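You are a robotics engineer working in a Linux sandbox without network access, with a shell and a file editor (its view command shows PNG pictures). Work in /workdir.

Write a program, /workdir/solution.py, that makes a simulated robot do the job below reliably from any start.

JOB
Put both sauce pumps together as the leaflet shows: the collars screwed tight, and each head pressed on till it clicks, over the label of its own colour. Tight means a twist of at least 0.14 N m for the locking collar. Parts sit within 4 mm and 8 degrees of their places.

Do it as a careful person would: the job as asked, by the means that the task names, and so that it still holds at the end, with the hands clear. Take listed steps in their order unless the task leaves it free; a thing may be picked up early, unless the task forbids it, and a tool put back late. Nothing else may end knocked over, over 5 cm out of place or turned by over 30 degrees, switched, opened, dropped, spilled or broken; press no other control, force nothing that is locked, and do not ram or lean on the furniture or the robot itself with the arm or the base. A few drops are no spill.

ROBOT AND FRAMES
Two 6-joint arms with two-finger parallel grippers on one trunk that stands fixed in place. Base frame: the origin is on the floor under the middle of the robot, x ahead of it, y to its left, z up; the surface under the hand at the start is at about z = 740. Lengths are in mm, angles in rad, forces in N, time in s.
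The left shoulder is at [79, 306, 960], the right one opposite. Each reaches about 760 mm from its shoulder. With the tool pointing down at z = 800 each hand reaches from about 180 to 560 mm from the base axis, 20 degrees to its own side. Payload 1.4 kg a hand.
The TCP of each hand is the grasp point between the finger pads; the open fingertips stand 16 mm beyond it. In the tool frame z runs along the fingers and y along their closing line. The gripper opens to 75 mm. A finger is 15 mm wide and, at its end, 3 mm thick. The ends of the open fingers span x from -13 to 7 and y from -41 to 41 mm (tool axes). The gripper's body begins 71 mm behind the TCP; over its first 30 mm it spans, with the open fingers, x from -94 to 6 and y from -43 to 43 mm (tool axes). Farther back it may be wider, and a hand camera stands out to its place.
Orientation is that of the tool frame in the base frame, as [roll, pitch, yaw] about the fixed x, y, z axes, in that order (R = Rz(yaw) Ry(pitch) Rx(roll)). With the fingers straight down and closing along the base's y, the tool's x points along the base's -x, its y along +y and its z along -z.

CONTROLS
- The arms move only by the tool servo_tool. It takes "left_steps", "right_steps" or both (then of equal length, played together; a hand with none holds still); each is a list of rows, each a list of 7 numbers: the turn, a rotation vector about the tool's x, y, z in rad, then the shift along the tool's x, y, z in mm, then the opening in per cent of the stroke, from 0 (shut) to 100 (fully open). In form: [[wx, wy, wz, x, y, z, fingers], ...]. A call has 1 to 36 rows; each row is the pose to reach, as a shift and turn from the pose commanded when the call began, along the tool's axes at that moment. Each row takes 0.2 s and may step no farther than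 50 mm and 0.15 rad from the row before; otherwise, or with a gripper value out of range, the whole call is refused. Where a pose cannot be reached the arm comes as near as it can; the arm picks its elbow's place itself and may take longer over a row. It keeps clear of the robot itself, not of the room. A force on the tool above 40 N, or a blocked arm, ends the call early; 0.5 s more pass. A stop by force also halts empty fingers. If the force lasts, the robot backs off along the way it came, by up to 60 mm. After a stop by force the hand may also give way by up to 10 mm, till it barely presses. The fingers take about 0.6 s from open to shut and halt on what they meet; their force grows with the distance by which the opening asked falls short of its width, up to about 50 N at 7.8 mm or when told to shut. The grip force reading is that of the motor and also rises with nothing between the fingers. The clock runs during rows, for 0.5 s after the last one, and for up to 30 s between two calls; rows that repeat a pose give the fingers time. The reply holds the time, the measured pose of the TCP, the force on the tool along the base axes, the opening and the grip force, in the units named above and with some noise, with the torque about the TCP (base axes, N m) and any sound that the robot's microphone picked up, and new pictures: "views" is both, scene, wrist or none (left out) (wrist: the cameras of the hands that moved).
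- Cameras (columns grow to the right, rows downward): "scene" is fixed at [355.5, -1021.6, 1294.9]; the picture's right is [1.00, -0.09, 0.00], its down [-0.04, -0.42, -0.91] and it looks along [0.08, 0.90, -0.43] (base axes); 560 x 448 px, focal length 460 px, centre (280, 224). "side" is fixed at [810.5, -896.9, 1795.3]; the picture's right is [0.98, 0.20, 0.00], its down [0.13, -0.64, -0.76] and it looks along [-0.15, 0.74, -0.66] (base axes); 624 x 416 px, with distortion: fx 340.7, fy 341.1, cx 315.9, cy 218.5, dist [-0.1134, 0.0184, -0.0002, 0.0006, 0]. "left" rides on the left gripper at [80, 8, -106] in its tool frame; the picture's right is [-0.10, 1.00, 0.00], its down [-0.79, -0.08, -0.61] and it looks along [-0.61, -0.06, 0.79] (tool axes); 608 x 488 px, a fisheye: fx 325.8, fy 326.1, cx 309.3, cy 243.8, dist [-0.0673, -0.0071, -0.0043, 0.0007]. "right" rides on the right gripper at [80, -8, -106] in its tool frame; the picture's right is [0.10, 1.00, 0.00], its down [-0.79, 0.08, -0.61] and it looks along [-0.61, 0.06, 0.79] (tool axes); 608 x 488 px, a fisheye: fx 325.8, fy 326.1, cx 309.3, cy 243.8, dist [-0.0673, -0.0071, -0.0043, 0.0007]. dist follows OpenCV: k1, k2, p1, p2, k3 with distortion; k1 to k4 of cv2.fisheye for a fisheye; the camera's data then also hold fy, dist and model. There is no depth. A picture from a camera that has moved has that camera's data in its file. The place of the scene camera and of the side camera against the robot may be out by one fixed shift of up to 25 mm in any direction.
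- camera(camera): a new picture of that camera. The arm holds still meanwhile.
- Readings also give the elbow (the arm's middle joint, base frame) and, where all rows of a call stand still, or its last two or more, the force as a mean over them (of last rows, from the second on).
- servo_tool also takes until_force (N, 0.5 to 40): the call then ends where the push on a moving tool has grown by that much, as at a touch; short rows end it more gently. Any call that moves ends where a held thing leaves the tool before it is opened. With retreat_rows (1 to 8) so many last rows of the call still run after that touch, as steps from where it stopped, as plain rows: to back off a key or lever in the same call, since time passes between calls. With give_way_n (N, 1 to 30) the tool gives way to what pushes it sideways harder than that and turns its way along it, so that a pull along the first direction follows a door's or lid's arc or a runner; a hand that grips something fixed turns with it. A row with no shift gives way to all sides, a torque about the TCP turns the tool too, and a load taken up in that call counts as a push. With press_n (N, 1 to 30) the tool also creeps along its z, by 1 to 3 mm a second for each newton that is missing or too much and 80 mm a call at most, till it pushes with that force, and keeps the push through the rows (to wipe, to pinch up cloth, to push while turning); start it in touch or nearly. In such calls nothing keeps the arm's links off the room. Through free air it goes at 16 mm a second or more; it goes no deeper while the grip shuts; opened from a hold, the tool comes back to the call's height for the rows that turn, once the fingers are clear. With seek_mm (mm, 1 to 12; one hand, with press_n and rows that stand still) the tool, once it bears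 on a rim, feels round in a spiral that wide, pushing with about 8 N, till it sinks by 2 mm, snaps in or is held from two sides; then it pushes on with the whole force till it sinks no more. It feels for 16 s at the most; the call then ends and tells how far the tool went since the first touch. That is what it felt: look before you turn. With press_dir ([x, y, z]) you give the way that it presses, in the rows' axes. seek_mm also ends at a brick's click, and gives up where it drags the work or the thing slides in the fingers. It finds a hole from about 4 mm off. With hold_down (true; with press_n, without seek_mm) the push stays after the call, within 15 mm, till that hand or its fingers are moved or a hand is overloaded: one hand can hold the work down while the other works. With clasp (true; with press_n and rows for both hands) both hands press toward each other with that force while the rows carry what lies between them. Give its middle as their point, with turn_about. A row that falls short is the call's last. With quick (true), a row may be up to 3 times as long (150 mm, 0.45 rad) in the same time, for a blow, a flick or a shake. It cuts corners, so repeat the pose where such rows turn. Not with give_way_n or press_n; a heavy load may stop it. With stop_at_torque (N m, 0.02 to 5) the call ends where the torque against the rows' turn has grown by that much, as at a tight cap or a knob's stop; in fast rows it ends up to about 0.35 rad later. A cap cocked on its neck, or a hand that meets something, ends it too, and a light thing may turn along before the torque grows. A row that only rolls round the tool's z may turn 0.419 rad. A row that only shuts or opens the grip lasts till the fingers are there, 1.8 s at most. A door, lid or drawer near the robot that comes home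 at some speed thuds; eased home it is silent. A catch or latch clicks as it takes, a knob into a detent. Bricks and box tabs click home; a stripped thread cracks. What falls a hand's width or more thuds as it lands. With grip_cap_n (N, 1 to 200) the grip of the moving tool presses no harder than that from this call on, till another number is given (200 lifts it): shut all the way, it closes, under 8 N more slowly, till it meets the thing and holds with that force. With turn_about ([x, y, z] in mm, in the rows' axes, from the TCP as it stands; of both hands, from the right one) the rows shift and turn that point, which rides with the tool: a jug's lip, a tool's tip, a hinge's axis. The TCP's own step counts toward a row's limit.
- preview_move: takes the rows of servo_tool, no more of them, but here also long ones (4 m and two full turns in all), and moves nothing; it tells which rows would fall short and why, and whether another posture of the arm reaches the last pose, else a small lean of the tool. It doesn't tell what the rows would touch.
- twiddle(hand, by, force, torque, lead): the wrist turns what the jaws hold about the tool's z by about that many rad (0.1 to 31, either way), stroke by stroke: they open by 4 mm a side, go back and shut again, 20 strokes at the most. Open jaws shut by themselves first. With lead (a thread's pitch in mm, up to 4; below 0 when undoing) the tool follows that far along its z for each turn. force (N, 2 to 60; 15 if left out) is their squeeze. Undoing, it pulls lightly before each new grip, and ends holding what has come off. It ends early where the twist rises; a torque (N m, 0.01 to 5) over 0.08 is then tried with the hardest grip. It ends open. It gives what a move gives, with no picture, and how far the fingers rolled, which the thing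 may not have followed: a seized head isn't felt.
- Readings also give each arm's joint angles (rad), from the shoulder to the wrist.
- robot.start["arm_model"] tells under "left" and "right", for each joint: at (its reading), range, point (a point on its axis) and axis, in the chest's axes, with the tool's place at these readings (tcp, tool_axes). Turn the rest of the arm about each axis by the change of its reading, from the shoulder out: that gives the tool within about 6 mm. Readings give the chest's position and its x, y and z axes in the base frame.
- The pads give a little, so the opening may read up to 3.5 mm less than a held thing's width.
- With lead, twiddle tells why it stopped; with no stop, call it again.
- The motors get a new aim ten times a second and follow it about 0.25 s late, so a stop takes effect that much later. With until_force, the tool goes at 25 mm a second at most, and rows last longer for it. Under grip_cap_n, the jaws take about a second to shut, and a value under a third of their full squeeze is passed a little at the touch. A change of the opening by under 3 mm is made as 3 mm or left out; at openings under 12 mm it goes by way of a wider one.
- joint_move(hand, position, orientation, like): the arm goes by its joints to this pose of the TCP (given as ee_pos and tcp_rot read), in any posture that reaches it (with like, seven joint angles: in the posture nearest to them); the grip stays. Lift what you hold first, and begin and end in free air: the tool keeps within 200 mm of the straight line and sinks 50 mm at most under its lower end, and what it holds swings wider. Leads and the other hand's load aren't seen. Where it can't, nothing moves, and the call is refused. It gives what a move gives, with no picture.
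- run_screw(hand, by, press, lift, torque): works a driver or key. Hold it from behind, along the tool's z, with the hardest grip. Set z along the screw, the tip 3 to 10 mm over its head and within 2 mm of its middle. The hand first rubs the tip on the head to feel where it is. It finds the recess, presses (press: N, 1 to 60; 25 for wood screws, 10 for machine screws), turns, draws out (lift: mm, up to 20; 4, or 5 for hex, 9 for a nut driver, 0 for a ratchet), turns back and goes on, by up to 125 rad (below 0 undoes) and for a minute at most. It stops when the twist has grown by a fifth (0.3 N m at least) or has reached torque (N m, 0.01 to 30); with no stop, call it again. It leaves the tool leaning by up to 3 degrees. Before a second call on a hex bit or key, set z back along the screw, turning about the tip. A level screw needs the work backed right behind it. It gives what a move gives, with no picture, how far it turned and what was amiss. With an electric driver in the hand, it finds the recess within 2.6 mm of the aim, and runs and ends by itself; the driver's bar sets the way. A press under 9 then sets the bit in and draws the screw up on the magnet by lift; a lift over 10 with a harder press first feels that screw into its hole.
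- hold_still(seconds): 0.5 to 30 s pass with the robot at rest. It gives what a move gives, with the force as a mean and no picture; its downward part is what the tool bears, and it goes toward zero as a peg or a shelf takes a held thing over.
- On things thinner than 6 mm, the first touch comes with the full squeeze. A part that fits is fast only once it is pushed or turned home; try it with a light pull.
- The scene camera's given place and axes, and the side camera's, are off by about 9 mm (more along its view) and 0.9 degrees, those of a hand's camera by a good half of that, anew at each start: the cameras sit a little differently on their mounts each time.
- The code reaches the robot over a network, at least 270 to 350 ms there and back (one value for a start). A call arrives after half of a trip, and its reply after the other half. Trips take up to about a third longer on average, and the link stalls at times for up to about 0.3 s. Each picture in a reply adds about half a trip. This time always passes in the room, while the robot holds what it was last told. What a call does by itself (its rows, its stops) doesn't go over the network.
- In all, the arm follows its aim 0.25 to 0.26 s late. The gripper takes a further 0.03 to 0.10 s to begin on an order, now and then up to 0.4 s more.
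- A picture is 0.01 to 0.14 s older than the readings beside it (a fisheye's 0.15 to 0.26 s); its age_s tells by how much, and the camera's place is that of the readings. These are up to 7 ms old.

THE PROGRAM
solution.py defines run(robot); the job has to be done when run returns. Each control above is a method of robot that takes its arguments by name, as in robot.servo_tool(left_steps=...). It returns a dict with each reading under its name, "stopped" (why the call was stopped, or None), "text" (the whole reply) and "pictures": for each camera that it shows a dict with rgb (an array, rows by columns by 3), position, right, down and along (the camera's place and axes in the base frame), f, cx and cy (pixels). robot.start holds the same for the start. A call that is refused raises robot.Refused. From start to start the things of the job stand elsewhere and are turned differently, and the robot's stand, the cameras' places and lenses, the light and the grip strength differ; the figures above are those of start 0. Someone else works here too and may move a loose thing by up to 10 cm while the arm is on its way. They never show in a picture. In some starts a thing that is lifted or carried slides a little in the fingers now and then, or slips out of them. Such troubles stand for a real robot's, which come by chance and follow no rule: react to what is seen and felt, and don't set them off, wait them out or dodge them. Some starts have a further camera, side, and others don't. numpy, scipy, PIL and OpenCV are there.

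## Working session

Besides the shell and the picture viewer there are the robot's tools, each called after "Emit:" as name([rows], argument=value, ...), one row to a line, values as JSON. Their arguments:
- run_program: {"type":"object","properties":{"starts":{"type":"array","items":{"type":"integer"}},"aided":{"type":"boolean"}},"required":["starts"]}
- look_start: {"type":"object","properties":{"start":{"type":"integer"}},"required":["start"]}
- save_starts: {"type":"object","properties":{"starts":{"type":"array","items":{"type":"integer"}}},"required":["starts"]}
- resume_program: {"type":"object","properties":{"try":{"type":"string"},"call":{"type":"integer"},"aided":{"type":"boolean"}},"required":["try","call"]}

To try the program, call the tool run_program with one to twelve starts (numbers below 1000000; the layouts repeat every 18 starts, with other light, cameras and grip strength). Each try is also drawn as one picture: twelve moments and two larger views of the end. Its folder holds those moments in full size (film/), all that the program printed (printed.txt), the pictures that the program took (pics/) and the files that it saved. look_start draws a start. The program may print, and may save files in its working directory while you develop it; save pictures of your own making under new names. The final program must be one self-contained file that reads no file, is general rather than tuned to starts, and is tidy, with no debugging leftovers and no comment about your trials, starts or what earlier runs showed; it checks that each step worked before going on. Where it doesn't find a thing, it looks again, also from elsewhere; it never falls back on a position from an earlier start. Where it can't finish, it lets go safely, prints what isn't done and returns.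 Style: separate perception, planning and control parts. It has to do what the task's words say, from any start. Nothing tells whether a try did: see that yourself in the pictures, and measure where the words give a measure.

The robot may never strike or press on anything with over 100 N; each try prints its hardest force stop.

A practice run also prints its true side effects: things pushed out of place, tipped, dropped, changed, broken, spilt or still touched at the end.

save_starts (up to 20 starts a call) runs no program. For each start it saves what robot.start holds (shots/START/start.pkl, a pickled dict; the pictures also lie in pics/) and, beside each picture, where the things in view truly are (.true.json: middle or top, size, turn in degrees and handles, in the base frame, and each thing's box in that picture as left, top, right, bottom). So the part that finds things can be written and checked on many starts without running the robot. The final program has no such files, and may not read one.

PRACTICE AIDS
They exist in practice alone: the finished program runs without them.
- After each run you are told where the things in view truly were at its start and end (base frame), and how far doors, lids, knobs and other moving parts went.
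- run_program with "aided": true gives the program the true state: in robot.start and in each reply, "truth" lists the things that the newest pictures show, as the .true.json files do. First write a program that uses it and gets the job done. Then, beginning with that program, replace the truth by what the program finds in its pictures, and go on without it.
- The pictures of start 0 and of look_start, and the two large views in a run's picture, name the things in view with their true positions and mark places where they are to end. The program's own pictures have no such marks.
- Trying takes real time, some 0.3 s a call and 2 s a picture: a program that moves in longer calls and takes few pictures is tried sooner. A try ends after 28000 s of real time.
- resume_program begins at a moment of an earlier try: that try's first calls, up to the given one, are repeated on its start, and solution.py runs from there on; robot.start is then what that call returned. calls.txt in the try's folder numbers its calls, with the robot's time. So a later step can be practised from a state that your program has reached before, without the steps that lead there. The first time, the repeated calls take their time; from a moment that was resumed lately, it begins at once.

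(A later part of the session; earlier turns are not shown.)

```bash
cd /workdir; cat src/f_*.py src/g_*.py
```

```text
# ======================================================================
# Perception: finding things whose place is not known
# ======================================================================

WORK_AREA = np.array([(150.0, -720.0), (760.0, 800.0)])
STANDING = np.eye(4)


def lying(kind, height, slope=0.0, roll=0.0):
    """How a part rests on its side, with the middle of its foot so high and its axis rising by a slope."""
    return pose((-kind.height / 2, 0, height), rotation(EY * (np.pi / 2 - slope)) @ rotation(EZ * roll))


def upside_down(kind):
    return pose(EZ * kind.height, rotation(EY * np.pi))


TOPPLED = {JAR: [lying(JAR, 29), lying(JAR, 43, 0, np.pi / 2)], LID: [upside_down(LID)], BARREL: [lying(BARREL, 13, 0.062)],
           SPRING: [lying(SPRING, 8.8)], PISTON: [lying(PISTON, 11.1, -0.066)], COLLAR: [lying(COLLAR, 18.9)]}


def worth_of_sight(sight):
    """How much a camera tells of a point, from the vector to it: more from near and from above."""
    distance = np.linalg.norm(sight, axis=-1)
    return np.clip(sight[..., 2] / distance * 5 - 2.3, 0, 1) * np.minimum(1, 300 / distance) ** 2


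def sight_of(views, points):
    """How well some views together show each point."""
    return sum((view.in_frame(view.project(points), 40) * ~view.cover.hides(view.camera[:3, 3], points, 10)
                * worth_of_sight(view.camera[:3, 3] - points) for view in views), np.zeros(len(points)))


class FloorPlan:
    """Views laid onto level planes, where a thing's level edges show in their true size and place."""

    def __init__(self, views, area=WORK_AREA, cell=1.5):
        self.views, self.cell, self.low = views, cell, area[0]
        self.size = np.ceil((area[1] - area[0]) / cell / 8).astype(int) * 8
        self.clear = [self._clear_pixels(view) for view in views]

    @staticmethod
    def _clear_pixels(view):
        """Where the picture shows more than the robot's own gripper."""
        rows, columns = view.rgb.shape[:2]
        pixels = np.dstack(np.meshgrid(np.arange(2, columns, 4), np.arange(2, rows, 4))).astype(float)
        eye = view.camera[:3, 3]
        hidden = view.cover.hides(eye, eye + 260 * view.rays(pixels.reshape(-1, 2)), 4).reshape(pixels.shape[:2])
        return cv2.resize((view.in_frame(pixels) & ~hidden).astype(np.float32), (columns, rows))

    def place_of(self, rows, columns):
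        return self.low + self.cell * np.stack([columns, rows], -1)

    def layers(self, z):
        """For each view: the window of the plan that it shows at that height, its pixels there, and their weight."""
        columns, rows = np.meshgrid(*(np.arange(3.5, size, 8) for size in self.size))
        points = np.dstack([self.place_of(rows, columns), np.full(rows.shape, z)])
        for view, clear in zip(self.views, self.clear):
            pixels = view.project(points)
            weight = view.in_frame(pixels) * worth_of_sight(view.camera[:3, 3] - points)
            if weight.any():
                coarse = ndimage.find_objects((weight > 0).astype(int))[0]
                pixels, weight = (cv2.resize(a[coarse].astype(np.float32), None, fx=8, fy=8) for a in (pixels, weight))
                window = tuple(slice(8 * part.start, 8 * part.stop) for part in coarse)
                yield view, window, pixels, cv2.erode(weight * view.sample(clear, pixels), np.ones((7, 7)))

    def edges(self, z, cue):
        total = np.zeros((*self.size[::-1], 16), np.float32)
        weights = np.full(self.size[::-1], 0.25, np.float32)
        for view, window, pixels, weight in self.layers(z):
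            total[window] += spread_out(oriented_edges(view.sample(view.channels, pixels), cue)) * weight[..., None]
            weights[window] += weight
        return np.ascontiguousarray(total.transpose(2, 0, 1)) / weights

    def likely_places(self, kind, rest, count):
        """The poses at which a thing that rests in this way matches the plan best."""
        points, outs, cues = level_edges(kind.shape, rest)
        levels = np.round(points[:, 2] / 4) * 4 + TABLE + TRAY_FLOOR / 2
        folds = kind.folds if rest[2, 2] ** 2 > 0.99 else 1
        step = 2.5 * self.cell / np.linalg.norm(points[:, :2], axis=1).max()
        yaws = np.arange(0, 2 * np.pi / folds, max(step, 0.05)) if folds else np.zeros(1)
        scores = np.zeros((len(yaws), *self.size[::-1]), np.float32)
        pad = int(np.linalg.norm(points[:, :2], axis=1).max() / self.cell) + 2
        for level, cue in set(zip(levels, cues)):
            alike = (levels == level) & (cues == cue)
            if alike.sum() > 2:
                maps = np.pad(self.edges(level, cue), ((0, 0), (pad, pad), (pad, pad)))
                for score, yaw in zip(scores, yaws):
                    turn = rotation(EZ * yaw).T
                    cells = np.rint((points[alike] @ turn)[:, :2] / self.cell).astype(int) + pad
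                    for (column, row), way in zip(cells, way_of(outs[alike] @ turn)):
                        score += maps[way, row:row + self.size[1], column:column + self.size[0]]
        best = scores.max(0)
        rows, columns = np.nonzero((best == ndimage.maximum_filter(best, int(16 / self.cell))) & (best > 0))
        order = np.argsort(-best[rows, columns])[:count]
        return [upright(*self.place_of(row, column), TABLE + TRAY_FLOOR / 2, yaws[scores[:, row, column].argmax()]) @ rest
                for row, column in zip(rows[order], columns[order])]

    def cloth(self):
        """The heap of dull red cloth on the table, as slabs where all views show its colour."""
        pieces = []
        for z in TABLE + np.arange(12.5, 165, 25):
            votes, weights = (np.zeros(self.size[::-1], np.float32) for _ in range(2))
            for view, window, pixels, weight in self.layers(z):
                red, green, blue, _ = np.moveaxis(view.sample(view.channels, pixels), -1, 0)
                votes[window] += weight * ((red - green > 0.2) & (green - blue < 0.2))
                weights[window] += weight
            filled = cv2.morphologyEx((votes > 0.8 * weights + 0.05).astype(np.uint8), cv2.MORPH_CLOSE, np.ones((3, 3)))
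            filled = cv2.morphologyEx(filled, cv2.MORPH_OPEN, np.ones((int(42 / self.cell) | 1,) * 2))
            filled = cv2.erode(filled, np.ones((int(10 / self.cell) | 1,) * 2))
            tile = int(70 / self.cell)
            for row, column in itertools.product(*(range(0, size, tile) for size in filled.shape)):
                cells = np.argwhere(filled[row:row + tile, column:column + tile])
                if len(cells) > 4 * tile:
                    corners = self.place_of(*(cv2.convexHull(cells.astype(np.int32))[:, 0] + (row, column)).T)
                    pieces.append((Solid([(*c, z + dz) for c in corners for dz in (-12.5, 12.5)], 12.0), np.eye(4)))
        return Bulk(pieces)


def level_edges(shape, rest, count=90):
    """Points, ways out and cues of the level edges that a resting thing shows from above."""
    found = []
    for k in range(8):
        eye = apply(inverse(rest), 400 * EZ + 200 * rotation(EZ * (k + 0.5) * np.pi / 4)[0])
        rows = shape.seen_from(eye)
        rows = rows[~shape.bulk(np.eye(4)).hides(eye, rows[:, :3], -0.4)]
        points, tangents, outs = apply(rest, rows[:, :3]), rows[:, 3:6] @ rest[:3, :3].T, rows[:, 6:9] @ rest[:3, :3].T
        across = np.cross(tangents, EZ)
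        across *= np.where((across * outs).sum(1) < 0, -1, 1)[:, None]
        found.append(np.c_[points, across, rows[:, 9]][np.abs(tangents[:, 2]) < 0.25])
    found = np.vstack(found)
    found = found[np.random.default_rng(0).permutation(len(found))[:count]]
    return found[:, :3], found[:, 3:6], found[:, 6].astype(int)


def weigh(views, kind, place, cover):
    """Fits a likely place in the nearest views together; gives the pose and how well it fits."""
    middle = apply(place, EZ * kind.height / 2)
    views = [view for view in views if view.in_frame(view.project(middle), 25)
             and not (view.cover + cover).hides(view.camera[:3, 3], middle[None], 0)[0]]
    views = sorted(views, key=lambda view: np.linalg.norm(view.camera[:3, 3] - middle))[:4]
    for covariance in (spread(2.5, 2.5, 0.01, 0.06), spread(0.6, 0.6, 0.003, 0.01), spread(0.3, 0.3, 0.002, 0.005)):
        fits = [fit_shape(view, kind.shape, place, covariance, view.cover + cover) for view in views] + [NO_FIT]
        information = sum(fit.information for fit in fits) + np.linalg.inv(covariance)
        place = nudged(place, np.linalg.solve(information, sum(fit.evidence for fit in fits)))
    return place, sum(fit.quality * fit.extent for fit in fits) / (sum(fit.extent for fit in fits) + 8)


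def sight_stand(scene, views):
    """Finds the stand in one of these views of one arm whose errors are not yet known, and learns from it."""
    best, best_merit = None, 0
    for view in views:
        scene.aim(view)
        for place in FloorPlan([view], cell=4.0).likely_places(STAND, STANDING, 2):
            sight = unit(place[:3, 3] - view.camera[:3, 3])
            covariance = spread(5, 5, 0.05, 0.05) + block_diag(18 ** 2 * np.outer(sight, sight), np.zeros((3, 3)))
            fit = fit_shape(view, STAND.shape, place, covariance, view.cover)
            merit = (fit.quality - 0.45) * fit.extent
            if merit > best_merit:
                best, best_merit = (view, nudged(place, fit.twist)), merit
    if best is None:
        return None
    view, place = best
    stand = next((thing for thing in scene.things if thing.kind is STAND), None)
    stand = stand or scene.add(STAND, upright(*place[:2, 3], TABLE, yaw_of(place)), spread(50, 0.05, 0.0003, 0.3))
    scene.seen_at(view, stand, place)
    return stand


def trays_of(scene):
    return [thing for thing in scene.things if thing.kind in TRAYS.values()]


def floor_at(scene, point):
    """The height of the tray's floor or the table there."""
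    in_tray = any((np.abs(apply(inverse(tray.pose), point)[:2]) < TRAY_HALF).all() for tray in trays_of(scene))
    return TABLE + TRAY_FLOOR * in_tray


def cup_places(scene, kind):
    if kind.name not in CUPS:
        return []
    x, y, _ = CUPS[kind.name]
    return [tray.pose @ pose((x if tray.kind is TRAYS["left"] else -x, y, TRAY_FLOOR)) for tray in trays_of(scene)]


def resting(scene, place, rest=STANDING):
    """The pose nearest to a place in which a thing rests on the floor in that way."""
    foot = place @ inverse(rest)
    return upright(*foot[:2, 3], floor_at(scene, foot[:3, 3]), yaw_of(foot)) @ rest


def find_trays(scene, views, stand):
    for side, kind in TRAYS.items():
        if any(tray.kind is kind for tray in trays_of(scene)):
            continue
        own = [view for view in views if view.side == side]
        area = WORK_AREA.copy()
        area[SIDES.index(side), 1] = stand.pose[1, 3]
        places = [upright(*place[:2, 3], TABLE, yaw_of(place) + flip) for flip in (0, np.pi)
                  for place in FloorPlan(own, area, 4.0).likely_places(kind, STANDING, 2)]
        place, quality = max((weigh(own, kind, place, stand.bulk()) for place in places), key=lambda found: found[1])
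        if quality > GOOD_FIT:
            scene.add(kind, upright(*place[:2, 3], TABLE, yaw_of(place)), spread(4, 0.05, 0.0003, 0.02))


def find_places(scene, plan, kind, count, rests, hunches):
    """Places for things of a kind with how well they fit, the best first, apart from the things that are known."""
    cover = scene.bulk()
    taken = [(thing.kind, thing.pose) for thing in scene.things if not (thing.lost or thing in trays_of(scene))]

    def vacant(place):
        return all(np.linalg.norm((place - other)[:2, 3]) > 15 and kind.shape.bulk(place).gap(sort.shape.bulk(other), 0) > -3
                   for sort, other in taken)

    guesses = [(resting(scene, place, rest), rest) for rest in rests for place in plan.likely_places(kind, rest, 3 * count + 3)]
    guesses += [(place, STANDING) for place in cup_places(scene, kind)]
    weighed = [(*weigh(plan.views, kind, place, cover), rest) for place, rest in guesses if vacant(place)]
    found = [weigh(plan.views, kind, place, cover) for place in hunches]
    for place, quality, rest in sorted(weighed, key=lambda entry: -entry[1]):
        if vacant(place):
            found.append((resting(scene, place, rest), quality))
            taken.append((kind, place))
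    return sorted(found, key=lambda entry: -entry[1])


def learn_layout(scene, views):
    """Finds the stand and the trays in the first views of both arms, and with them the arms' errors."""
    stand = None
    for side in SIDES:
        own = [view for view in views if view.side == side]
        for view in own[:2]:
            scene.study_fingers(view)
        stand = sight_stand(scene, own) or stand
        for view in own:
            scene.study(view, scene.things)
    if stand:
        find_trays(scene, views, stand)
        review(scene, views)
    return stand


def review(scene, views):
    """Goes over all views once more, so that each one's camera is placed by all that is known by now."""
    present = scene.stances()
    for view in views:
        scene.study(view, scene.things)
    scene.doubt_again()
    for side in SIDES:
        for view in [view for view in views if view.side == side][:2]:
            scene.study_fingers(view)
    for view in views:
        scene.study(view, scene.things)
    scene.take_stances(present)


# ======================================================================
# Planning: routes and lookouts
# ======================================================================

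ROBOT_BODY = Bulk((solid, np.eye(4)) for solid in (block((-200, -440, 835), (150, 440, 893), 30.0),
                                                   drum(75, 893, 1750, spacing=30.0)))
TRAVEL_MARGIN = 22.0
ARM_MARGIN = 28.0
LEEWAY = 0.05
# While a thing is lost, the hands stay above all that it may be.
HIGHEST_PART, HIGHEST_PUMP = 125.0, 215.0
HAND_EXTREMES = np.array([(0, 40, 16, 1), (0, -40, 16, 1), (80, 0, -106, 1), (-44, 0, -205, 1)])


class Snag(Exception):
    """A step did not go as planned."""


class NoRoute(Snag):
    """An arm cannot get to a posture."""


def outward(side):
    return 1 if side == "left" else -1


def tool_turn(azimuth, pitch, lean=0.0):
    """Fingers down, the camera behind them as seen along azimuth; pitch swings the fingers ahead."""
    return rotation(EZ * azimuth) @ rotation(-EY * pitch) @ rotation(EX * lean) @ FINGERS_DOWN


def posture(arm, radius, bearing, z, pitch=0.0, roll=0.0, lean=0.0):
    """The joints that put the tool at a radius and bearing from the arm's base; bearings grow outward."""
    bearing, roll, lean = (angle * outward(arm.side) for angle in (bearing, roll, lean))
    position = arm.kinematics.base * (1, 1, 0) + (radius * np.cos(bearing), radius * np.sin(bearing), z)
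    return arm.kinematics.solve(pose(position, tool_turn(bearing, pitch, lean) @ rotation(-EZ * roll)))


def parked(arm):
    return posture(arm, 280, 0.35, 1010, 0.15)


def survey_postures(arm, sweep):
    """Postures that show an arm's half of the table; each further sweep shows it from elsewhere."""
    return [posture(arm, *np.add(numbers, sweep * np.array([-12, 0.14, 12, 0.05, 0.2, 0]))) for numbers in (
        (265, 0.45, 975, -0.1, 0.0, 0.0), (375, 0.55, 1000, 0.15, -0.4, 0.1), (430, 0.05, 1000, 0.35, 0.3, 0.0),
        (270, -0.1, 975, -0.08, -0.3, 0.15), (330, -0.4, 1000, 0.1, 0.8, -0.2), (440, -0.55, 1000, 0.3, -0.3, 0.0),
        (400, -0.95, 1010, 0.3, 0.2, -0.1), (290, -0.9, 990, 0.0, -0.2, 0.1))]


class Space:
    """The room that one arm has to move in, with what it carries."""

    def __init__(self, scene, arm, ignored=(), with_other_arm=True, reserved=Bulk()):
        self.arm = arm
        self.floor = TABLE + max([-6] + [HIGHEST_PUMP if thing.kind is STAND else HIGHEST_PART
                                         for thing in scene.things if thing.lost])
        self.things = scene.bulk([*ignored, *(thing for thing in scene.things if thing.holder is arm)])
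        self.other_arm = Bulk(piece for other in scene.arms.values() if other is not arm and with_other_arm
                              for piece in other.bulk().pieces) + reserved
        self.load = [(solid, thing.place) for thing in scene.things if thing.holder is arm
                     for solid in thing.kind.shape.solids]
        self.far_edge = far_edge(scene)

    def clearance(self, joints, opening, enough=TRAVEL_MARGIN):
        """The least gap between the arm in that posture and all else, but no more than enough."""
        tool = self.arm.tool_at(joints)
        hand, links = self.arm.hand_bulk(tool, opening), self.arm.links_at(joints)
        body = Bulk(hand.pieces[2 * len(FINGER):] + links.pieces[1:])
        hand = hand + Bulk((solid, tool @ place) for solid, place in self.load)
        enough = min(enough, body.lowest() - TABLE - TRAY_FLOOR, hand.lowest() - self.floor)
        if self.far_edge is not None:
            enough = min(enough, -(hand.corners() @ self.far_edge[:3]).max() - self.far_edge[3])
        enough = (hand + Bulk(links.pieces[1:])).gap(self.things, enough)
        enough = hand.gap(ROBOT_BODY, enough + 10) - 10
        return (hand + links).gap(self.other_arm, enough + ARM_MARGIN) - ARM_MARGIN

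    def raised(self, joints, rise):
        """The posture with the tool higher, and nearer the base if it has to be."""
        tool = self.arm.tool_at(joints)
        inward = unit((self.arm.kinematics.base - tool[:3, 3]) * (1, 1, 0))
        options = self.arm.joints_for(np.array([shifted(tool, EZ * rise + inward * back) for back in range(0, 260, 20)]))
        usable = self.arm.kinematics.leeway(options) > min(LEEWAY, self.arm.kinematics.leeway(joints))
        return options[usable.argmax()] if usable.any() else joints

    def route(self, goal, opening):
        """Postures from where the arm is to the goal, as clear of everything as its two ends allow."""
        if not self.arm.kinematics.leeway(goal) > -0.02:
            raise NoRoute(f"the {self.arm.side} arm cannot reach there")
        start = self.arm.stance.joints
        ends = [(self.arm.tool_at(joints)[:3, 3], self.clearance(joints, opening)) for joints in (start, goal)]
        ways = [[start, goal]] + [[start, self.raised(start, up), self.raised(goal, down), goal]
                                  for up, down in ((40, 40), (100, 20), (20, 100), (100, 100), (180, 180))]
        drawn_in = [np.r_[joints[0], parked(self.arm)[1:5], joints[5]] for joints in (start, goal)]
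        ways += [[start, self.raised(start, rise), *drawn_in, self.raised(goal, rise), goal] for rise in (60, 160)]
        best, least = None, 12.0
        for way in ways:
            path, shortfall = through(way, 0.035), 0.0
            for joints in path[1:-1]:
                position = self.arm.tool_at(joints)[:3, 3]
                need = min(TRAVEL_MARGIN, *(gap - 2 + 0.25 * np.linalg.norm(position - end) for end, gap in ends))
                shortfall = max(shortfall, need - self.clearance(joints, opening, need))
                if shortfall >= least:
                    break
            if shortfall < least:
                best, least = path, shortfall
            if least < 0.1:
                break
        if best is None:
            raise NoRoute(f"the {self.arm.side} arm has no clear route")
        return best

    def lookouts(self, point, opening, worth, count, cover=Bulk(), nearest=130.0):
        """Clear postures from which the arm's camera has the point in sight past the cover, the worthiest first.

        worth rates the vectors from the point to the camera.
        """
        arm, chance, size = self.arm, np.random.default_rng(1), 120000
        heights, azimuths = chance.uniform(0.1, 1.0, size), chance.uniform(-np.pi, np.pi, size)
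        offsets = np.c_[np.sqrt(1 - heights ** 2)[:, None] * np.c_[np.cos(azimuths), np.sin(azimuths)], heights]
        offsets *= chance.uniform(nearest, 380, (size, 1))
        along = unit(np.c_[chance.uniform(-1.6, 1.6, (size, 2)), -np.ones(size)])
        across = unit(np.cross(along, np.c_[chance.normal(size=(size, 2)), np.zeros(size)]))
        tools = np.tile(np.eye(4), (size, 1, 1))
        tools[:, :3, :3] = np.stack([np.cross(across, along), across, along], -1)
        tools[:, :3, 3] = point + offsets - tools[:, :3, :3] @ arm.eye[:3, 3]
        seen = np.einsum("nij,ni->nj", tools[:, :3, :3], point - tools[:, :3, 3])
        arm.lens.camera = arm.eye
        joints = arm.joints_for(tools)
        usable = np.flatnonzero(arm.lens.in_frame(arm.lens.project(seen), 75) & (arm.kinematics.leeway(joints) > 0.12))
        usable = usable[~gripper_bulk(np.eye(4), opening).hides(arm.eye[:3, 3], seen[usable], 16)]
        usable = usable[~cover.hides(point, point + offsets[usable], 7)]
        centred = unit(seen[usable] - arm.eye[:3, 3]) @ arm.eye[:3, 2]
        left, found = usable[np.argsort(-worth(offsets[usable]) * centred)], []
        for _ in range(600):
            if not len(left) or len(found) == count:
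                break
            shortfall = TRAVEL_MARGIN - 4 - self.clearance(joints[left[0]], opening)
            if shortfall <= 0:
                found.append(joints[left[0]])
                left = left[np.linalg.norm(offsets[left] - offsets[left[0]], axis=1) > 45]
            else:
                moves = np.einsum("nij,kj->nki", tools[left, :3] - tools[left[0], :3], HAND_EXTREMES)
                left = left[np.linalg.norm(moves, axis=2).max(1) > 15 + shortfall]
        return found


def through(postures, step):
    """A dense path through some postures."""
    path = [postures[0]]
    for start, end in zip(postures, postures[1:]):
        path.extend(np.linspace(start, end, 1 + max(1, int(np.ceil(np.abs(end - start).max() / step))))[1:])
    return path


def tray_corners(tray):
    return apply(tray.pose, np.c_[rounded_rectangle(*TRAY_HALF), np.zeros(4)])


def far_edge(scene):
    """The plane behind the trays, leaning back like the leaflet that stands there."""
    trays = trays_of(scene)
    if len(trays) < 2:
        return None
    away = unit(np.cross(trays[0].pose[:3, 3] - trays[1].pose[:3, 3], EZ))
    away *= np.sign(away[0])
    reach = max((tray_corners(tray) @ away).max() for tray in trays) + 90
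    normal = unit(away - 0.4 * EZ)
    return np.r_[normal, -normal @ (away * reach + EZ * TABLE)]
```

```bash
cd /workdir; cat src/h_*.py src/i_*.py src/j_*.py
```

```text
# ======================================================================
# Planning: grips, and which arm takes a part where
# ======================================================================

# A way to hold a part: the fingertips' height over its foot, its width between the pads, the squeeze,
# the sides to take it from, and what it costs to use this hold.
Hold = namedtuple("Hold", "height width force azimuths cost", defaults=[0])
ALL_ROUND = tuple(np.radians(range(0, 360, 15)))
ACROSS, ALONG = (np.pi / 2, -np.pi / 2), (0, np.pi)
BESIDE_SPOUT = tuple(side + np.radians(turn) for side in ACROSS for turn in range(-45, 46, 15))
HOLDS = {JAR: [Hold(80, 58, 18, ACROSS)], LID: [Hold(7, 58, 25, ACROSS), Hold(15.5, 50, 25, ALONG, 2)],
         BARREL: [Hold(95, 26, 30, ALL_ROUND)], SPRING: [Hold(44, 17.6, 15, ALL_ROUND)],
         PISTON: [Hold(60, 12.1, 25, ALL_ROUND)], COLLAR: [Hold(3, 37.6, 30, ALL_ROUND)],
         **{kind: [Hold(6, 29.6, 45, BESIDE_SPOUT)] for kind in HEADS.values()}}
PITCHES = np.radians([0, 10, 20, 30, 40, 50, -10, -20, -30, -40])
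SPARE_OPENING = 22.0
RELEASE_OPENING = 12.0

# An arm's trip with a part: the grip is the tool's pose in the part's frame, the goal the part's pose at the end.
Leg = namedtuple("Leg", "arm hold grip goal cost")


def grip_of(hold, azimuth, pitch):
    turn = tool_turn(azimuth, pitch)
    lowest = ((FINGERTIP_CORNERS - PAD) @ turn[2]).min()
    return pose(EZ * (hold.height - lowest) - turn @ PAD, turn)


def alike_poses(kind, place):
    """All poses in which an upright part looks the same."""
    count = kind.folds or len(ALL_ROUND)
    return np.array([place @ upright(0, 0, 0, 2 * np.pi * k / count) for k in range(count)])


class Stop:
    """Prices tool poses at which an arm takes or leaves a part, coming from so many mm above."""

    def __init__(self, scene, arm, part, rise, spare, ignored=()):
        self.arm, self.rise, self.spare = arm, rise, spare
        self.space = Space(scene, arm, (part, *ignored), with_other_arm=False)
        self.space.load = []
        self.known = {}

    def strain(self, tools):
        """Grows as the joints near their ends; infinite beyond."""
        raised = tools.copy()
        raised[..., 2, 3] += self.rise
        joints = self.arm.joints_for(tools)
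        leeway = np.minimum(self.arm.kinematics.leeway(joints), self.arm.kinematics.leeway(self.arm.joints_for(raised)))
        return np.where(leeway > LEEWAY, 0.12 / np.maximum(leeway, LEEWAY) + 0.05 * joints[..., 5] ** 2, np.inf)

    def crowding(self, tool, hold):
        """Grows as the arm nears other things; infinite where it would touch them."""
        key = tool.round(3).tobytes()
            opening = min(hold.width + self.spare, FULL_OPENING)
            gap = min(self.space.clearance(self.arm.joints_for(shifted(tool, EZ * up)), opening, 12)
                      for up in (0, min(self.rise, 30)))
            self.known[key] = ((12 - gap) / 5) ** 2 if gap > 1 else np.inf


def best_leg(kind, place, taking, goals, leaving):
    """The cheapest way for an arm to take a part from a place to one of some goals, or None."""
    holds, grips = zip(*((hold, grip_of(hold, azimuth, pitch)) for hold in HOLDS[kind]
                         for azimuth in hold.azimuths for pitch in PITCHES))
    grips = np.array(grips)
    starts, ends = place @ grips, goals @ grips[:, None]
    slants = np.arccos(np.clip(-starts[:, 2, 2], -1, 1)) ** 2 + np.arccos(np.clip(-grips[:, 2, 2], -1, 1)) ** 2
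    costs = (2.5 * slants + taking.strain(starts) + [hold.cost for hold in holds])[:, None] + leaving.strain(ends)
    best = None
    for k, g in zip(*np.unravel_index(np.argsort(costs, axis=None), costs.shape)):
        if costs[k, g] >= (best.cost if best else np.inf):
            break
        cost = costs[k, g] + taking.crowding(starts[k], holds[k])
        cost += leaving.crowding(ends[k, g], holds[k]) if cost < np.inf else 0
        if cost < (best.cost if best else np.inf):
            best = Leg(leaving.arm, holds[k], grips[k], goals[g], cost)
    return best


def free_spots(scene, part, count):
    """Clear, level places between and on the trays, the nearest to both arms first."""
    corners = np.vstack([tray_corners(tray) for tray in trays_of(scene)])[:, :2]
    edges = ConvexHull(corners).equations
    grid = np.array(list(itertools.product(*(np.arange(low, high, 25) for low, high in zip(corners.min(0), corners.max(0))))))
    grid = grid[(grid @ edges[:, :2].T + edges[:, 2]).max(1) < -45]
    reach = np.max([np.linalg.norm(grid - arm.kinematics.base[:2], axis=1) for arm in scene.arms.values()], axis=0)
    others = Space(scene, scene.arms["left"], (part,)).things
    room = drum(55, 0, 110)
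    spots = []
    for x, y in grid[np.argsort(reach)]:
        spot = standing(scene, upright(x, y, 0))
        if all(np.linalg.norm((spot - other)[:2, 3]) > 40 for other in spots) and Bulk([(room, spot)]).gap(others, 1) > 0:
            spots.append(spot)
        if len(spots) == count:
            break
    return spots


def lift_for(kind):
    """How far an open hand starts above its grip on a part."""
    return kind.height - HOLDS[kind][0].height + 12


def plan_leg(scene, part, seat, rise, ignored, arms=None):
    """The next leg on a part's way to its seat, and whether it ends there; if not, it ends at a spot to change grip."""
    kind, goals = part.kind, alike_poses(part.kind, seat)
    taking = {arm: Stop(scene, arm, part, lift_for(kind), SPARE_OPENING) for arm in scene.arms.values()}
    seating = {arm: Stop(scene, arm, part, rise, RELEASE_OPENING, ignored) for arm in arms or scene.arms.values()}

    def cheapest(legs):
        return min(filter(None, legs), key=lambda leg: leg.cost, default=None)

    direct = cheapest(best_leg(kind, part.pose, taking[arm], goals, seating[arm]) for arm in seating)
    best, least = direct, direct.cost if direct else np.inf
    if least > 7:
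        turns = np.arange(0, 2 * np.pi / kind.folds, np.pi / 6) if kind.folds else [0]
        for spot, yaw in itertools.product(free_spots(scene, part, 6), turns):
            spot = spot @ upright(0, 0, 0, yaw)
            second = cheapest(best_leg(kind, spot, taking[arm], goals, seating[arm]) for arm in seating)
            if second and second.cost + 3 < least:
                first = cheapest(best_leg(kind, part.pose, stop, alike_poses(kind, spot), stop) for stop in taking.values())
                if first and first.cost + second.cost + 2 < least:
                    best, least = first, first.cost + second.cost + 2
    if best is None:
        raise Snag(f"no grip takes the {kind.name} to its place")
    return best, best is direct


# How an arm turns a collar: the pitch of its grip, the side from which it begins, and how far it goes on clockwise.
Stroke = namedtuple("Stroke", "arm pitch azimuth sweep merit")
OVER_PISTON = 65.0


def plan_stroke(scene, collar, stack):
    """The longest stroke that either arm can give a collar in one hold; the hand comes and goes at its middle."""
    hold, step = HOLDS[COLLAR][0], np.pi / 18
    foot, best = pose(collar.pose[:3, 3]), None
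    for pitch, arm in itertools.product(sorted(PITCHES, key=abs), scene.arms.values()):
        tools = np.array([foot @ grip_of(hold, -step * k, pitch) for k in range(36)])
        usable = arm.kinematics.leeway(arm.joints_for(tools)) > 0.1
        if best is None or usable.sum() * step - 3 * abs(pitch) > best.merit:
            stop = Stop(scene, arm, collar, OVER_PISTON, RELEASE_OPENING, stack)
            usable[usable] = [stop.crowding(tool, hold) < 3 for tool in tools[usable]]
            steps = np.array([np.r_[np.roll(usable, -k), False].argmin() - 1 for k in range(36)])
            first, sweep = steps.argmax(), steps.max() * step
            stroke = Stroke(arm, pitch, -step * first, sweep, sweep - 3 * abs(pitch))
            middle = foot @ grip_of(hold, stroke.azimuth - sweep / 2, pitch)
            if sweep > 0.4 and stop.strain(middle) < np.inf and (best is None or stroke.merit > best.merit):
                best = stroke
    if best is None:
        raise Snag("no arm can turn the collar")
    return best


# ======================================================================
# Control: moving soft arms whose joints stick
# ======================================================================

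# A moving joint trails its command by its friction, which grows with its load, and by what its weight pulls.
LAG = np.array([7.2, 7.8, 18.3, 19.5, 17.0, 14.3]) / 1000
LAG_BY_LOAD = np.array([0, 1.94, 0, 0, 8.0, 0]) / 1000
DROOP = np.array([0.3, -1.9, -23.6, 1.2, 0, 0.3]) / 1000
DROOP_BY_LOAD = np.array([0, -0.1, 4.0, -5.0, -3.0, 0]) / 1000
STIFFNESS = np.array([80.0, 80.0, 80.0, 12.0, 10.0, 10.0])
SHOULDER = 1
EVEN_WEIGHTS = np.diag([1, 1, 1, 35, 35, 35])
RUN_UPS = np.array(list(itertools.product((-1.5, -1, 1, 1.5), repeat=6))) * (0.02, 0.03, 0.03, 0.036, 0.036, 0.032)


def learn_lag(learnt, ways, shortfall, gain):
    """Adds to what is learnt of the lag of each joint, backward and forward."""
    learnt += gain * np.clip(shortfall, -0.015, 0.015) * np.array([ways < 0, ways > 0])
    np.clip(learnt, -0.025, 0.025, out=learnt)


class Hand:
    """Drives one arm and its gripper. Rows count from the last command, so that is kept track of."""

    def __init__(self, robot, scene, side):
        self.robot, self.scene, self.side = robot, scene, side
        self.arm = scene.arms[side]
        self.kinematics = self.arm.kinematics
        self.command = self.kinematics.first_joints.copy()
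        self.command_known = True
        self.opening = FULL_OPENING
        self.travel_lag, self.landing_lag = np.zeros((2, 2, 6))
        self.wrench = np.zeros(6)
        self.partner = self.hold = None
        self.clicks = 0

    @property
    def joints(self):
        return self.arm.stance.joints

    @property
    def load(self):
        return next((thing for thing in self.scene.things if thing.holder is self.arm), None)

    def lag(self, joints, ways, learnt=None):
        """How far the command must be ahead of joints that turn these ways (-1, 0 or 1)."""
        load = self.kinematics.gravity(joints)
        back, forth = self.travel_lag if learnt is None else learnt
        return (DROOP + DROOP_BY_LOAD * load + ways * (LAG + LAG_BY_LOAD * np.abs(load))
                + (back * (1 - ways) + forth * (1 + ways)) / 2)

    def read(self, reply):
        """Takes the readings of both arms, for an arm at rest creeps on."""
        for hand in (self, self.partner):
            joints = hand.kinematics.solve(read_tool(reply, hand.side))
            if not np.isnan(joints).any():
                drive = np.clip((hand.command - joints) / 0.01, -1, 1)
                self.scene.take_stances({hand.side: Stance(joints, drive, reply[hand.side + "_grip_width"])})
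            hand.wrench = np.r_[reply[hand.side + "_ft_force"], reply[hand.side + "_moment"]]
            hand.clicks += any(sound in reply["text"] for sound in ("snap", "click"))

    def notice_drops(self, reply):
        for hand in (self, self.partner):
            slipped = all(words in (reply["stopped"] or "") for words in ("left the tool", hand.side + " hand"))
            if hand.load and (slipped or hand.arm.stance.opening < hand.hold.width - 7):
                self.scene.lose(hand.load)
                raise Snag(f"a part slipped out of the {hand.side} hand")

    def call(self, control, **arguments):
        try:
            return getattr(self.robot, control)(**arguments)
        except self.robot.Refused as refusal:
            raise Snag(f"the {self.side} arm refused a move: {refusal}") from refusal

    def play(self, commands, rest=1, **options):
        """Sends commanded postures as rows, and holds the last one for some more."""
        rows = [self.command]
        for command in commands:
            move = difference(self.kinematics.tool(command), self.kinematics.tool(rows[-1]))
            parts = int(np.ceil(max(np.linalg.norm(move[:3]) / 45, np.linalg.norm(move[3:]) / 0.135, 0.01)))
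            rows.extend(np.linspace(rows[-1], command, parts + 1)[1:])
        rows = np.clip(rows[1:] + rows[-1:] * rest, *(self.kinematics.range + (0.005, -0.005)).T)
        for first in range(0, len(rows), 36):
            back = inverse(self.kinematics.tool(self.command))
            moves = [back @ self.kinematics.tool(row) for row in rows[first:first + 36]]
            steps = [[*rotation_vector(move[:3, :3]), *move[:3, 3], self.opening / FULL_OPENING * 100] for move in moves]
            reply = self.call("servo_tool", **{self.side + "_steps": np.array(steps).tolist()}, **options)
            self.command = rows[first:first + 36][-1]
            self.read(reply)
            halted = reply["stopped"] or "out of reach" in reply["text"]
            if halted:
                self.command, self.command_known = self.joints + self.lag(self.joints, np.zeros(6)), False
            self.notice_drops(reply)
            if halted:
                raise Snag(f"the {self.side} arm stopped: {reply['stopped'] or 'out of reach'}")
        return reply

    def effort(self, joints, force, point):
        """How much farther to command the joints for a point of the tool (in its frame) to bear down with a force."""
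        place = apply(self.kinematics.tool(joints), point)
        return -force / 1000 * self.kinematics.jacobian(joints, place)[2] / STIFFNESS

    def follow(self, path, pace=1.0, force=None, point=PAD, **options):
        """Moves through a dense path of postures; at pace 1 the tool goes some 170 mm a second.

        With a force, or two for its beginning and end, the move is in touch and bears down so hard at a point.
        """
        path = np.array(path)
        tools = [self.kinematics.tool(joints) for joints in path]
        moves = np.array([difference(b, a) for a, b in zip(tools, tools[1:])])
        rows = np.maximum(np.linalg.norm(moves[:, :3], axis=1) / 34, np.abs(np.diff(path, axis=0)).max(1) / 0.1) / pace
        rows = np.r_[0, np.cumsum(rows + 1e-6)]
        times = np.linspace(0, 1, 3 + int(1.25 * rows[-1]))
        times = rows[-1] * (times - 0.1 * np.sin(2 * np.pi * times))
        path = np.array([np.interp(times, rows, angles) for angles in path.T]).T
        ways, turned, commands = np.zeros(6), path[0], []
        for joints in path[1:]:
            moving = np.abs(joints - turned) > 0.002
            ways, turned = np.where(moving, np.sign(joints - turned), ways), np.where(moving, joints, turned)
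            commands.append(joints + self.lag(joints, ways))
        if force is None:
            reply = self.play(commands, rest=2, **options)
            learn_lag(self.travel_lag, ways, path[-1] - self.joints, 0.35)
            return reply
        first, last = np.broadcast_to(force, 2)
        commands = [command + self.effort(joints, first, point) for command, joints in zip(commands, path[1:])]
        rise = np.linspace(0, last - first, 1 + int(np.ceil(abs(last - first) / 2.5)))[1:]
        return self.play(commands + [commands[-1] + self.effort(path[-1], more, point) for more in rise], rest=2, **options)

    def regain_command(self):
        """After a stop the command is not known; a move by the joints, in free air, sets it anew."""
        if not self.command_known:
            tool = self.kinematics.tool(self.joints)
            roll, pitch = np.arctan2(tool[2, 1], tool[2, 2]), -np.arcsin(tool[2, 0])
            reply = self.call("joint_move", hand=self.side, position=tool[:3, 3].tolist(),
                              orientation=[roll, pitch, np.arctan2(tool[1, 0], tool[0, 0])])
            self.command, self.command_known = self.joints.copy(), True
            self.read(reply)

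    def travel(self, goal):
        """Goes to a posture by a clear route."""
        if np.abs(goal - self.joints).max() > 0.02:
            self.follow(Space(self.scene, self.arm).route(goal, self.arm.stance.opening if self.load else self.opening))
        self.regain_command()

    def withdraw(self):
        if np.abs(parked(self.arm) - self.joints).max() > 0.08 or not self.command_known:
            self.travel(parked(self.arm))

    def trace(self, tools, pace, force=None, point=PAD, **options):
        """Moves the tool through a dense row of true poses, the first of which is its own."""
        path = self.arm.joints_for(np.array(tools))
        path = path[:np.r_[self.kinematics.leeway(path[1:]) > -0.12, False].argmin() + 1]
        if len(path) < 2 or np.isnan(path).any():
            raise Snag(f"the {self.side} arm cannot reach there")
        return self.follow(path - path[0] + self.joints, pace, force, point, **options)

    def slide(self, target, pace=0.4, force=None, point=PAD):
        """Moves the tool in a straight line to a true pose."""
        twist = difference(target, self.arm.tool)
        shares = np.linspace(0, 1, 2 + int(max(np.linalg.norm(twist[:3]) / 4, np.linalg.norm(twist[3:]) / 0.03)))
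        return self.trace([nudged(self.arm.tool, twist * share) for share in shares], pace, force, point)

    def rise(self, height):
        self.slide(shifted(self.arm.tool, EZ * height))

    def miss(self, target, point):
        """The twist about a point of the tool (in its frame) that would bring the tool to a pose."""
        return about(self.arm.tool[:3, :3] @ point) @ difference(target, self.arm.tool)

    def run_up(self, point):
        """Turns of all joints, none of them small, that together bring a point of the tool nearly straight down."""
        twists = RUN_UPS @ (about(apply(self.arm.tool, point)) @ self.arm.joint_rates()).T
        costs = (((twists + (0, 0, 13, 0, 0, 0)) * (1, 1, 0.5, 30, 30, 20)) ** 2).sum(1)
        return RUN_UPS[np.where(RUN_UPS[:, SHOULDER] > 0, costs, np.inf).argmin()]

    def land(self, target, run_up):
        """Backs off and comes to a pose again, for only joints that are under way stop where they should."""
        goal = self.joints + self.arm.errors[PLAY] * self.arm.stance.drive
        goal = goal + self.arm.joints_for(target) - self.arm.joints_for(self.arm.tool)
        if not self.kinematics.leeway(goal) > -0.12:
            raise Snag(f"the {self.side} arm cannot reach there")
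        ways = np.sign(run_up)
        end = goal + self.lag(goal, ways, self.landing_lag) - self.arm.errors[PLAY] * ways
        self.play([*[goal - run_up + self.lag(goal, -ways)] * 3, *np.linspace(end - run_up, end, 8)[1:], end, end,
                   goal + self.lag(goal, 0 * ways)], rest=0)
        return goal - self.joints

    def settle(self, target, point, within, weights=EVEN_WEIGHTS, tries=8):
        """Lands anew till the weighted miss at a point of the tool (in its frame) is within so many mm."""
        run_up = self.run_up(point)
        for count in range(tries):
            if np.linalg.norm(weights @ self.miss(target, point)) < within * (1 + 0.08 * count):
                break
            learn_lag(self.landing_lag, np.sign(run_up), self.land(target, run_up), max(0.6 - 0.1 * count, 0.3))

    def arc(self, point):
        """The twist about a point for each mm that the shoulder alone lifts it."""
        twist = about(point) @ self.arm.joint_rates()[:, SHOULDER]
        return twist / twist[2]

    def dip(self, point, depth):
        """Lowers a point by the shoulder alone: the other joints stay stuck, so the way is known exactly."""
        ways = np.eye(6)[SHOULDER] * np.sign(depth)
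        turn = ways * abs(depth / (about(point) @ self.arm.joint_rates())[2, SHOULDER])
        start = self.joints + self.lag(self.joints, ways)
        self.play(np.linspace(start, start + turn, 4))

    def relax(self):
        """Takes the push out of the joints without moving them."""
        self.play([self.joints + self.lag(self.joints, np.zeros(6))], rest=0)

    def set_opening(self, opening, **options):
        self.opening = min(opening, FULL_OPENING)
        return self.play([self.command], rest=4, **options)

    def picture(self):
        reply = self.play([], views="wrist")
        view = View(reply["pictures"][self.side], self.side, self.scene.stances())
        self.scene.aim(view)
        return view


# ======================================================================
# Control: looking
# ======================================================================

PARTS = {HEADS["yellow"]: 1, HEADS["red"]: 1, JAR: 2, LID: 2, BARREL: 2, COLLAR: 2, PISTON: 2, SPRING: 2}
NO_SIGN, LIKELY_FIT, SURE_FIT = 0.25, 0.42, 0.62
CLEAR_EXTENT = 20.0
FRESH = spread(2.0, 0.3, 0.004, 0.04)


def spots_round(place, across, along):
    """Nine points over the table, spread so far in the axes of a place."""
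    spots = apply(upright(*place[:2, 3], TABLE, yaw_of(place)), [(x, y, 60) for x in (-1, 0, 1) for y in (-1, 0, 1)] * np.r_[across, along, 1])
    return spots[spots[:, 0] > WORK_AREA[0, 0]]


class Eyes:
    """Takes the hand cameras to where they are needed and keeps the scene up to date."""

    def __init__(self, scene, hands):
        self.scene, self.hands = scene, hands
        self.stand = None
        self.last_postures = {hand: hand.joints for hand in hands.values()}

    def look(self, hand, *focus):
        """Learns from a new picture, the things in focus last; gives the view and the fits."""
        view = hand.picture()
        near = [thing for thing in self.scene.things if not thing.holder and not thing.lost
                and np.linalg.norm(thing.middle - view.camera[:3, 3]) < (550 if thing is self.stand else 420)]
        if near and np.abs(hand.joints - self.last_postures[hand]).max() > 0.1:
            self.scene.take_bearings(view, near)
        self.last_postures[hand] = hand.joints
        return view, self.scene.study(view, [thing for thing in near if thing not in focus] + list(focus), focus)

    def inspect(self, hand, thing):
        """Looks at a thing, and makes sure that it and the loose things round it are where they were."""
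        gone = [other for other, fit in self.look(hand, thing)[1].items()
                if not (other.fitted or other in trays_of(self.scene))
                and fit.extent > CLEAR_EXTENT and fit.quality < (LIKELY_FIT if other is thing else NO_SIGN)]
        for other in gone:
            self.scene.lose(other)
        if gone:
            raise Snag(f"the {gone[0].kind.name} is not where it was")

    def survey(self):
        """Finds the stand, the trays, the cloth and all parts."""
        views = []
        for sweep in range(3):
            self.withdraw()
            for hand in self.hands.values():
                for joints in survey_postures(hand.arm, sweep):
                    hand.travel(joints)
                    views.append(hand.picture())
                hand.withdraw()
            self.stand = learn_layout(self.scene, views)
            if self.stand and len(trays_of(self.scene)) == 2:
                break
        else:
            raise Snag("the stand and the two trays were not all found")
        self.scene.clutter = FloorPlan(views).cloth()
        parts = [self.scene.add(kind, STANDING, FRESH) for kind, count in PARTS.items() for _ in range(count)]
        for part in parts:
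            self.scene.lose(part)
        self.search(parts, views, np.vstack([spots_round(tray.pose, 110, 120) for tray in trays_of(self.scene)]))
        review(self.scene, views)

    def withdraw(self):
        for hand in sorted(self.hands.values(), key=lambda hand: -hand.arm.tool[2, 3]):
            hand.withdraw()

    def find_again(self, thing, hunches=()):
        self.search([thing], [], spots_round(thing.pose, 90, 90), hunches)
        self.withdraw()

    def search(self, things, views, spots, hunches=()):
        """Looks for lost things with ever more views: at the likely spots first, then all over the table."""
        everywhere = np.vstack([spots_round(thing.pose, 170, 190) for thing in (*trays_of(self.scene), self.stand)])
        for count, (points, enough) in enumerate(((spots, 1.0), (spots, 2.2), (everywhere, 1.0), (everywhere, 2.5))):
            self.fill_in(views, points, enough, 5 if points is spots else 10)
            area = np.clip([points[:, :2].min(0) - 200, points[:, :2].max(0) + 200], *WORK_AREA)
            for kind in dict.fromkeys(thing.kind for thing in things if thing.lost):
                for rests in [[STANDING]] + [TOPPLED.get(kind)] * (kind in TOPPLED and (count > 0 or len(things) == 1)):
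                    self.take_finds([thing for thing in things if thing.lost and thing.kind is kind], views, area, rests, hunches)
            if not any(thing.lost for thing in things):
                return
        raise Snag(f"the {next(thing for thing in things if thing.lost).kind.name} was not found")

    def take_finds(self, alike, views, area, rests, hunches):
        """Gives lost things of one kind the places that fit; a place in doubt is first looked at from near."""
        found = find_places(self.scene, FloorPlan(views, area), alike[0].kind, len(alike), rests, hunches) if alike else []
        for place, quality in found:
            if alike and quality > LIKELY_FIT:
                if quality < SURE_FIT:
                    self.fill_in(views, [apply(place, EZ * alike[0].kind.height / 2)], np.inf, 1)
                self.scene.put(alike[0], place, FRESH)
                if quality < SURE_FIT and self.scene.fit(views[-1], alike[0]).quality < LIKELY_FIT + 0.04:
                    self.scene.lose(alike[0])
                else:
                    alike = alike[1:]

    def fill_in(self, views, points, enough, most):
        """Adds views of the points that the views so far show worst, till all are shown well enough."""
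        points = np.array(points)
        for _ in range(most):
            shown = sight_of(views, points)
            if not len(points) or shown.min() >= enough:
                break
            point, points = points[shown.argmin()], np.delete(points, shown.argmin(), 0)
            earlier = unit(np.array([view.camera[:3, 3] - point for view in views] + [-EZ]))
            hand = min((hand for hand in self.hands.values() if not hand.load),
                       key=lambda hand: np.linalg.norm(hand.kinematics.base - point))
            hand.partner.withdraw()
            lookouts = Space(self.scene, hand.arm).lookouts(
                point, hand.opening, lambda offsets: worth_of_sight(1.3 * offsets) * (1.3 - (unit(offsets) @ earlier.T).max(1)),
                3, self.scene.bulk().apart_from(point, 15), 200)
            if self.take_post(hand, lookouts):
                views.append(self.look(hand)[0])

    @staticmethod
    def take_post(hand, lookouts):
        """Goes to the first of some postures to which there is a route; tells whether there was one."""
        for joints in lookouts:
            try:
                hand.travel(joints)
                return True
            except NoRoute:
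                continue
        return False

    def watch(self, worker, point, subjects, reserved):
        """Brings the other hand's camera to where it sees a point from the side of the working hand's."""
        hand = worker.partner
        own = unit(((worker.arm.tool @ worker.arm.eye)[:3, 3] - point) * (1, 1, 0))

        def worth(offsets):
            level, distance = unit(offsets * (1, 1, 0)), np.linalg.norm(offsets, axis=1)
            return (1.3 - (level @ own) ** 2) / distance * np.exp(-((offsets[:, 2] / distance - 0.4) / 0.55) ** 2)

        cover = worker.arm.bulk() + self.scene.bulk(subjects)
        lookouts = Space(self.scene, hand.arm, reserved=reserved).lookouts(point, hand.opening, worth, 4, cover)
        return hand if self.take_post(hand, lookouts) else None
```

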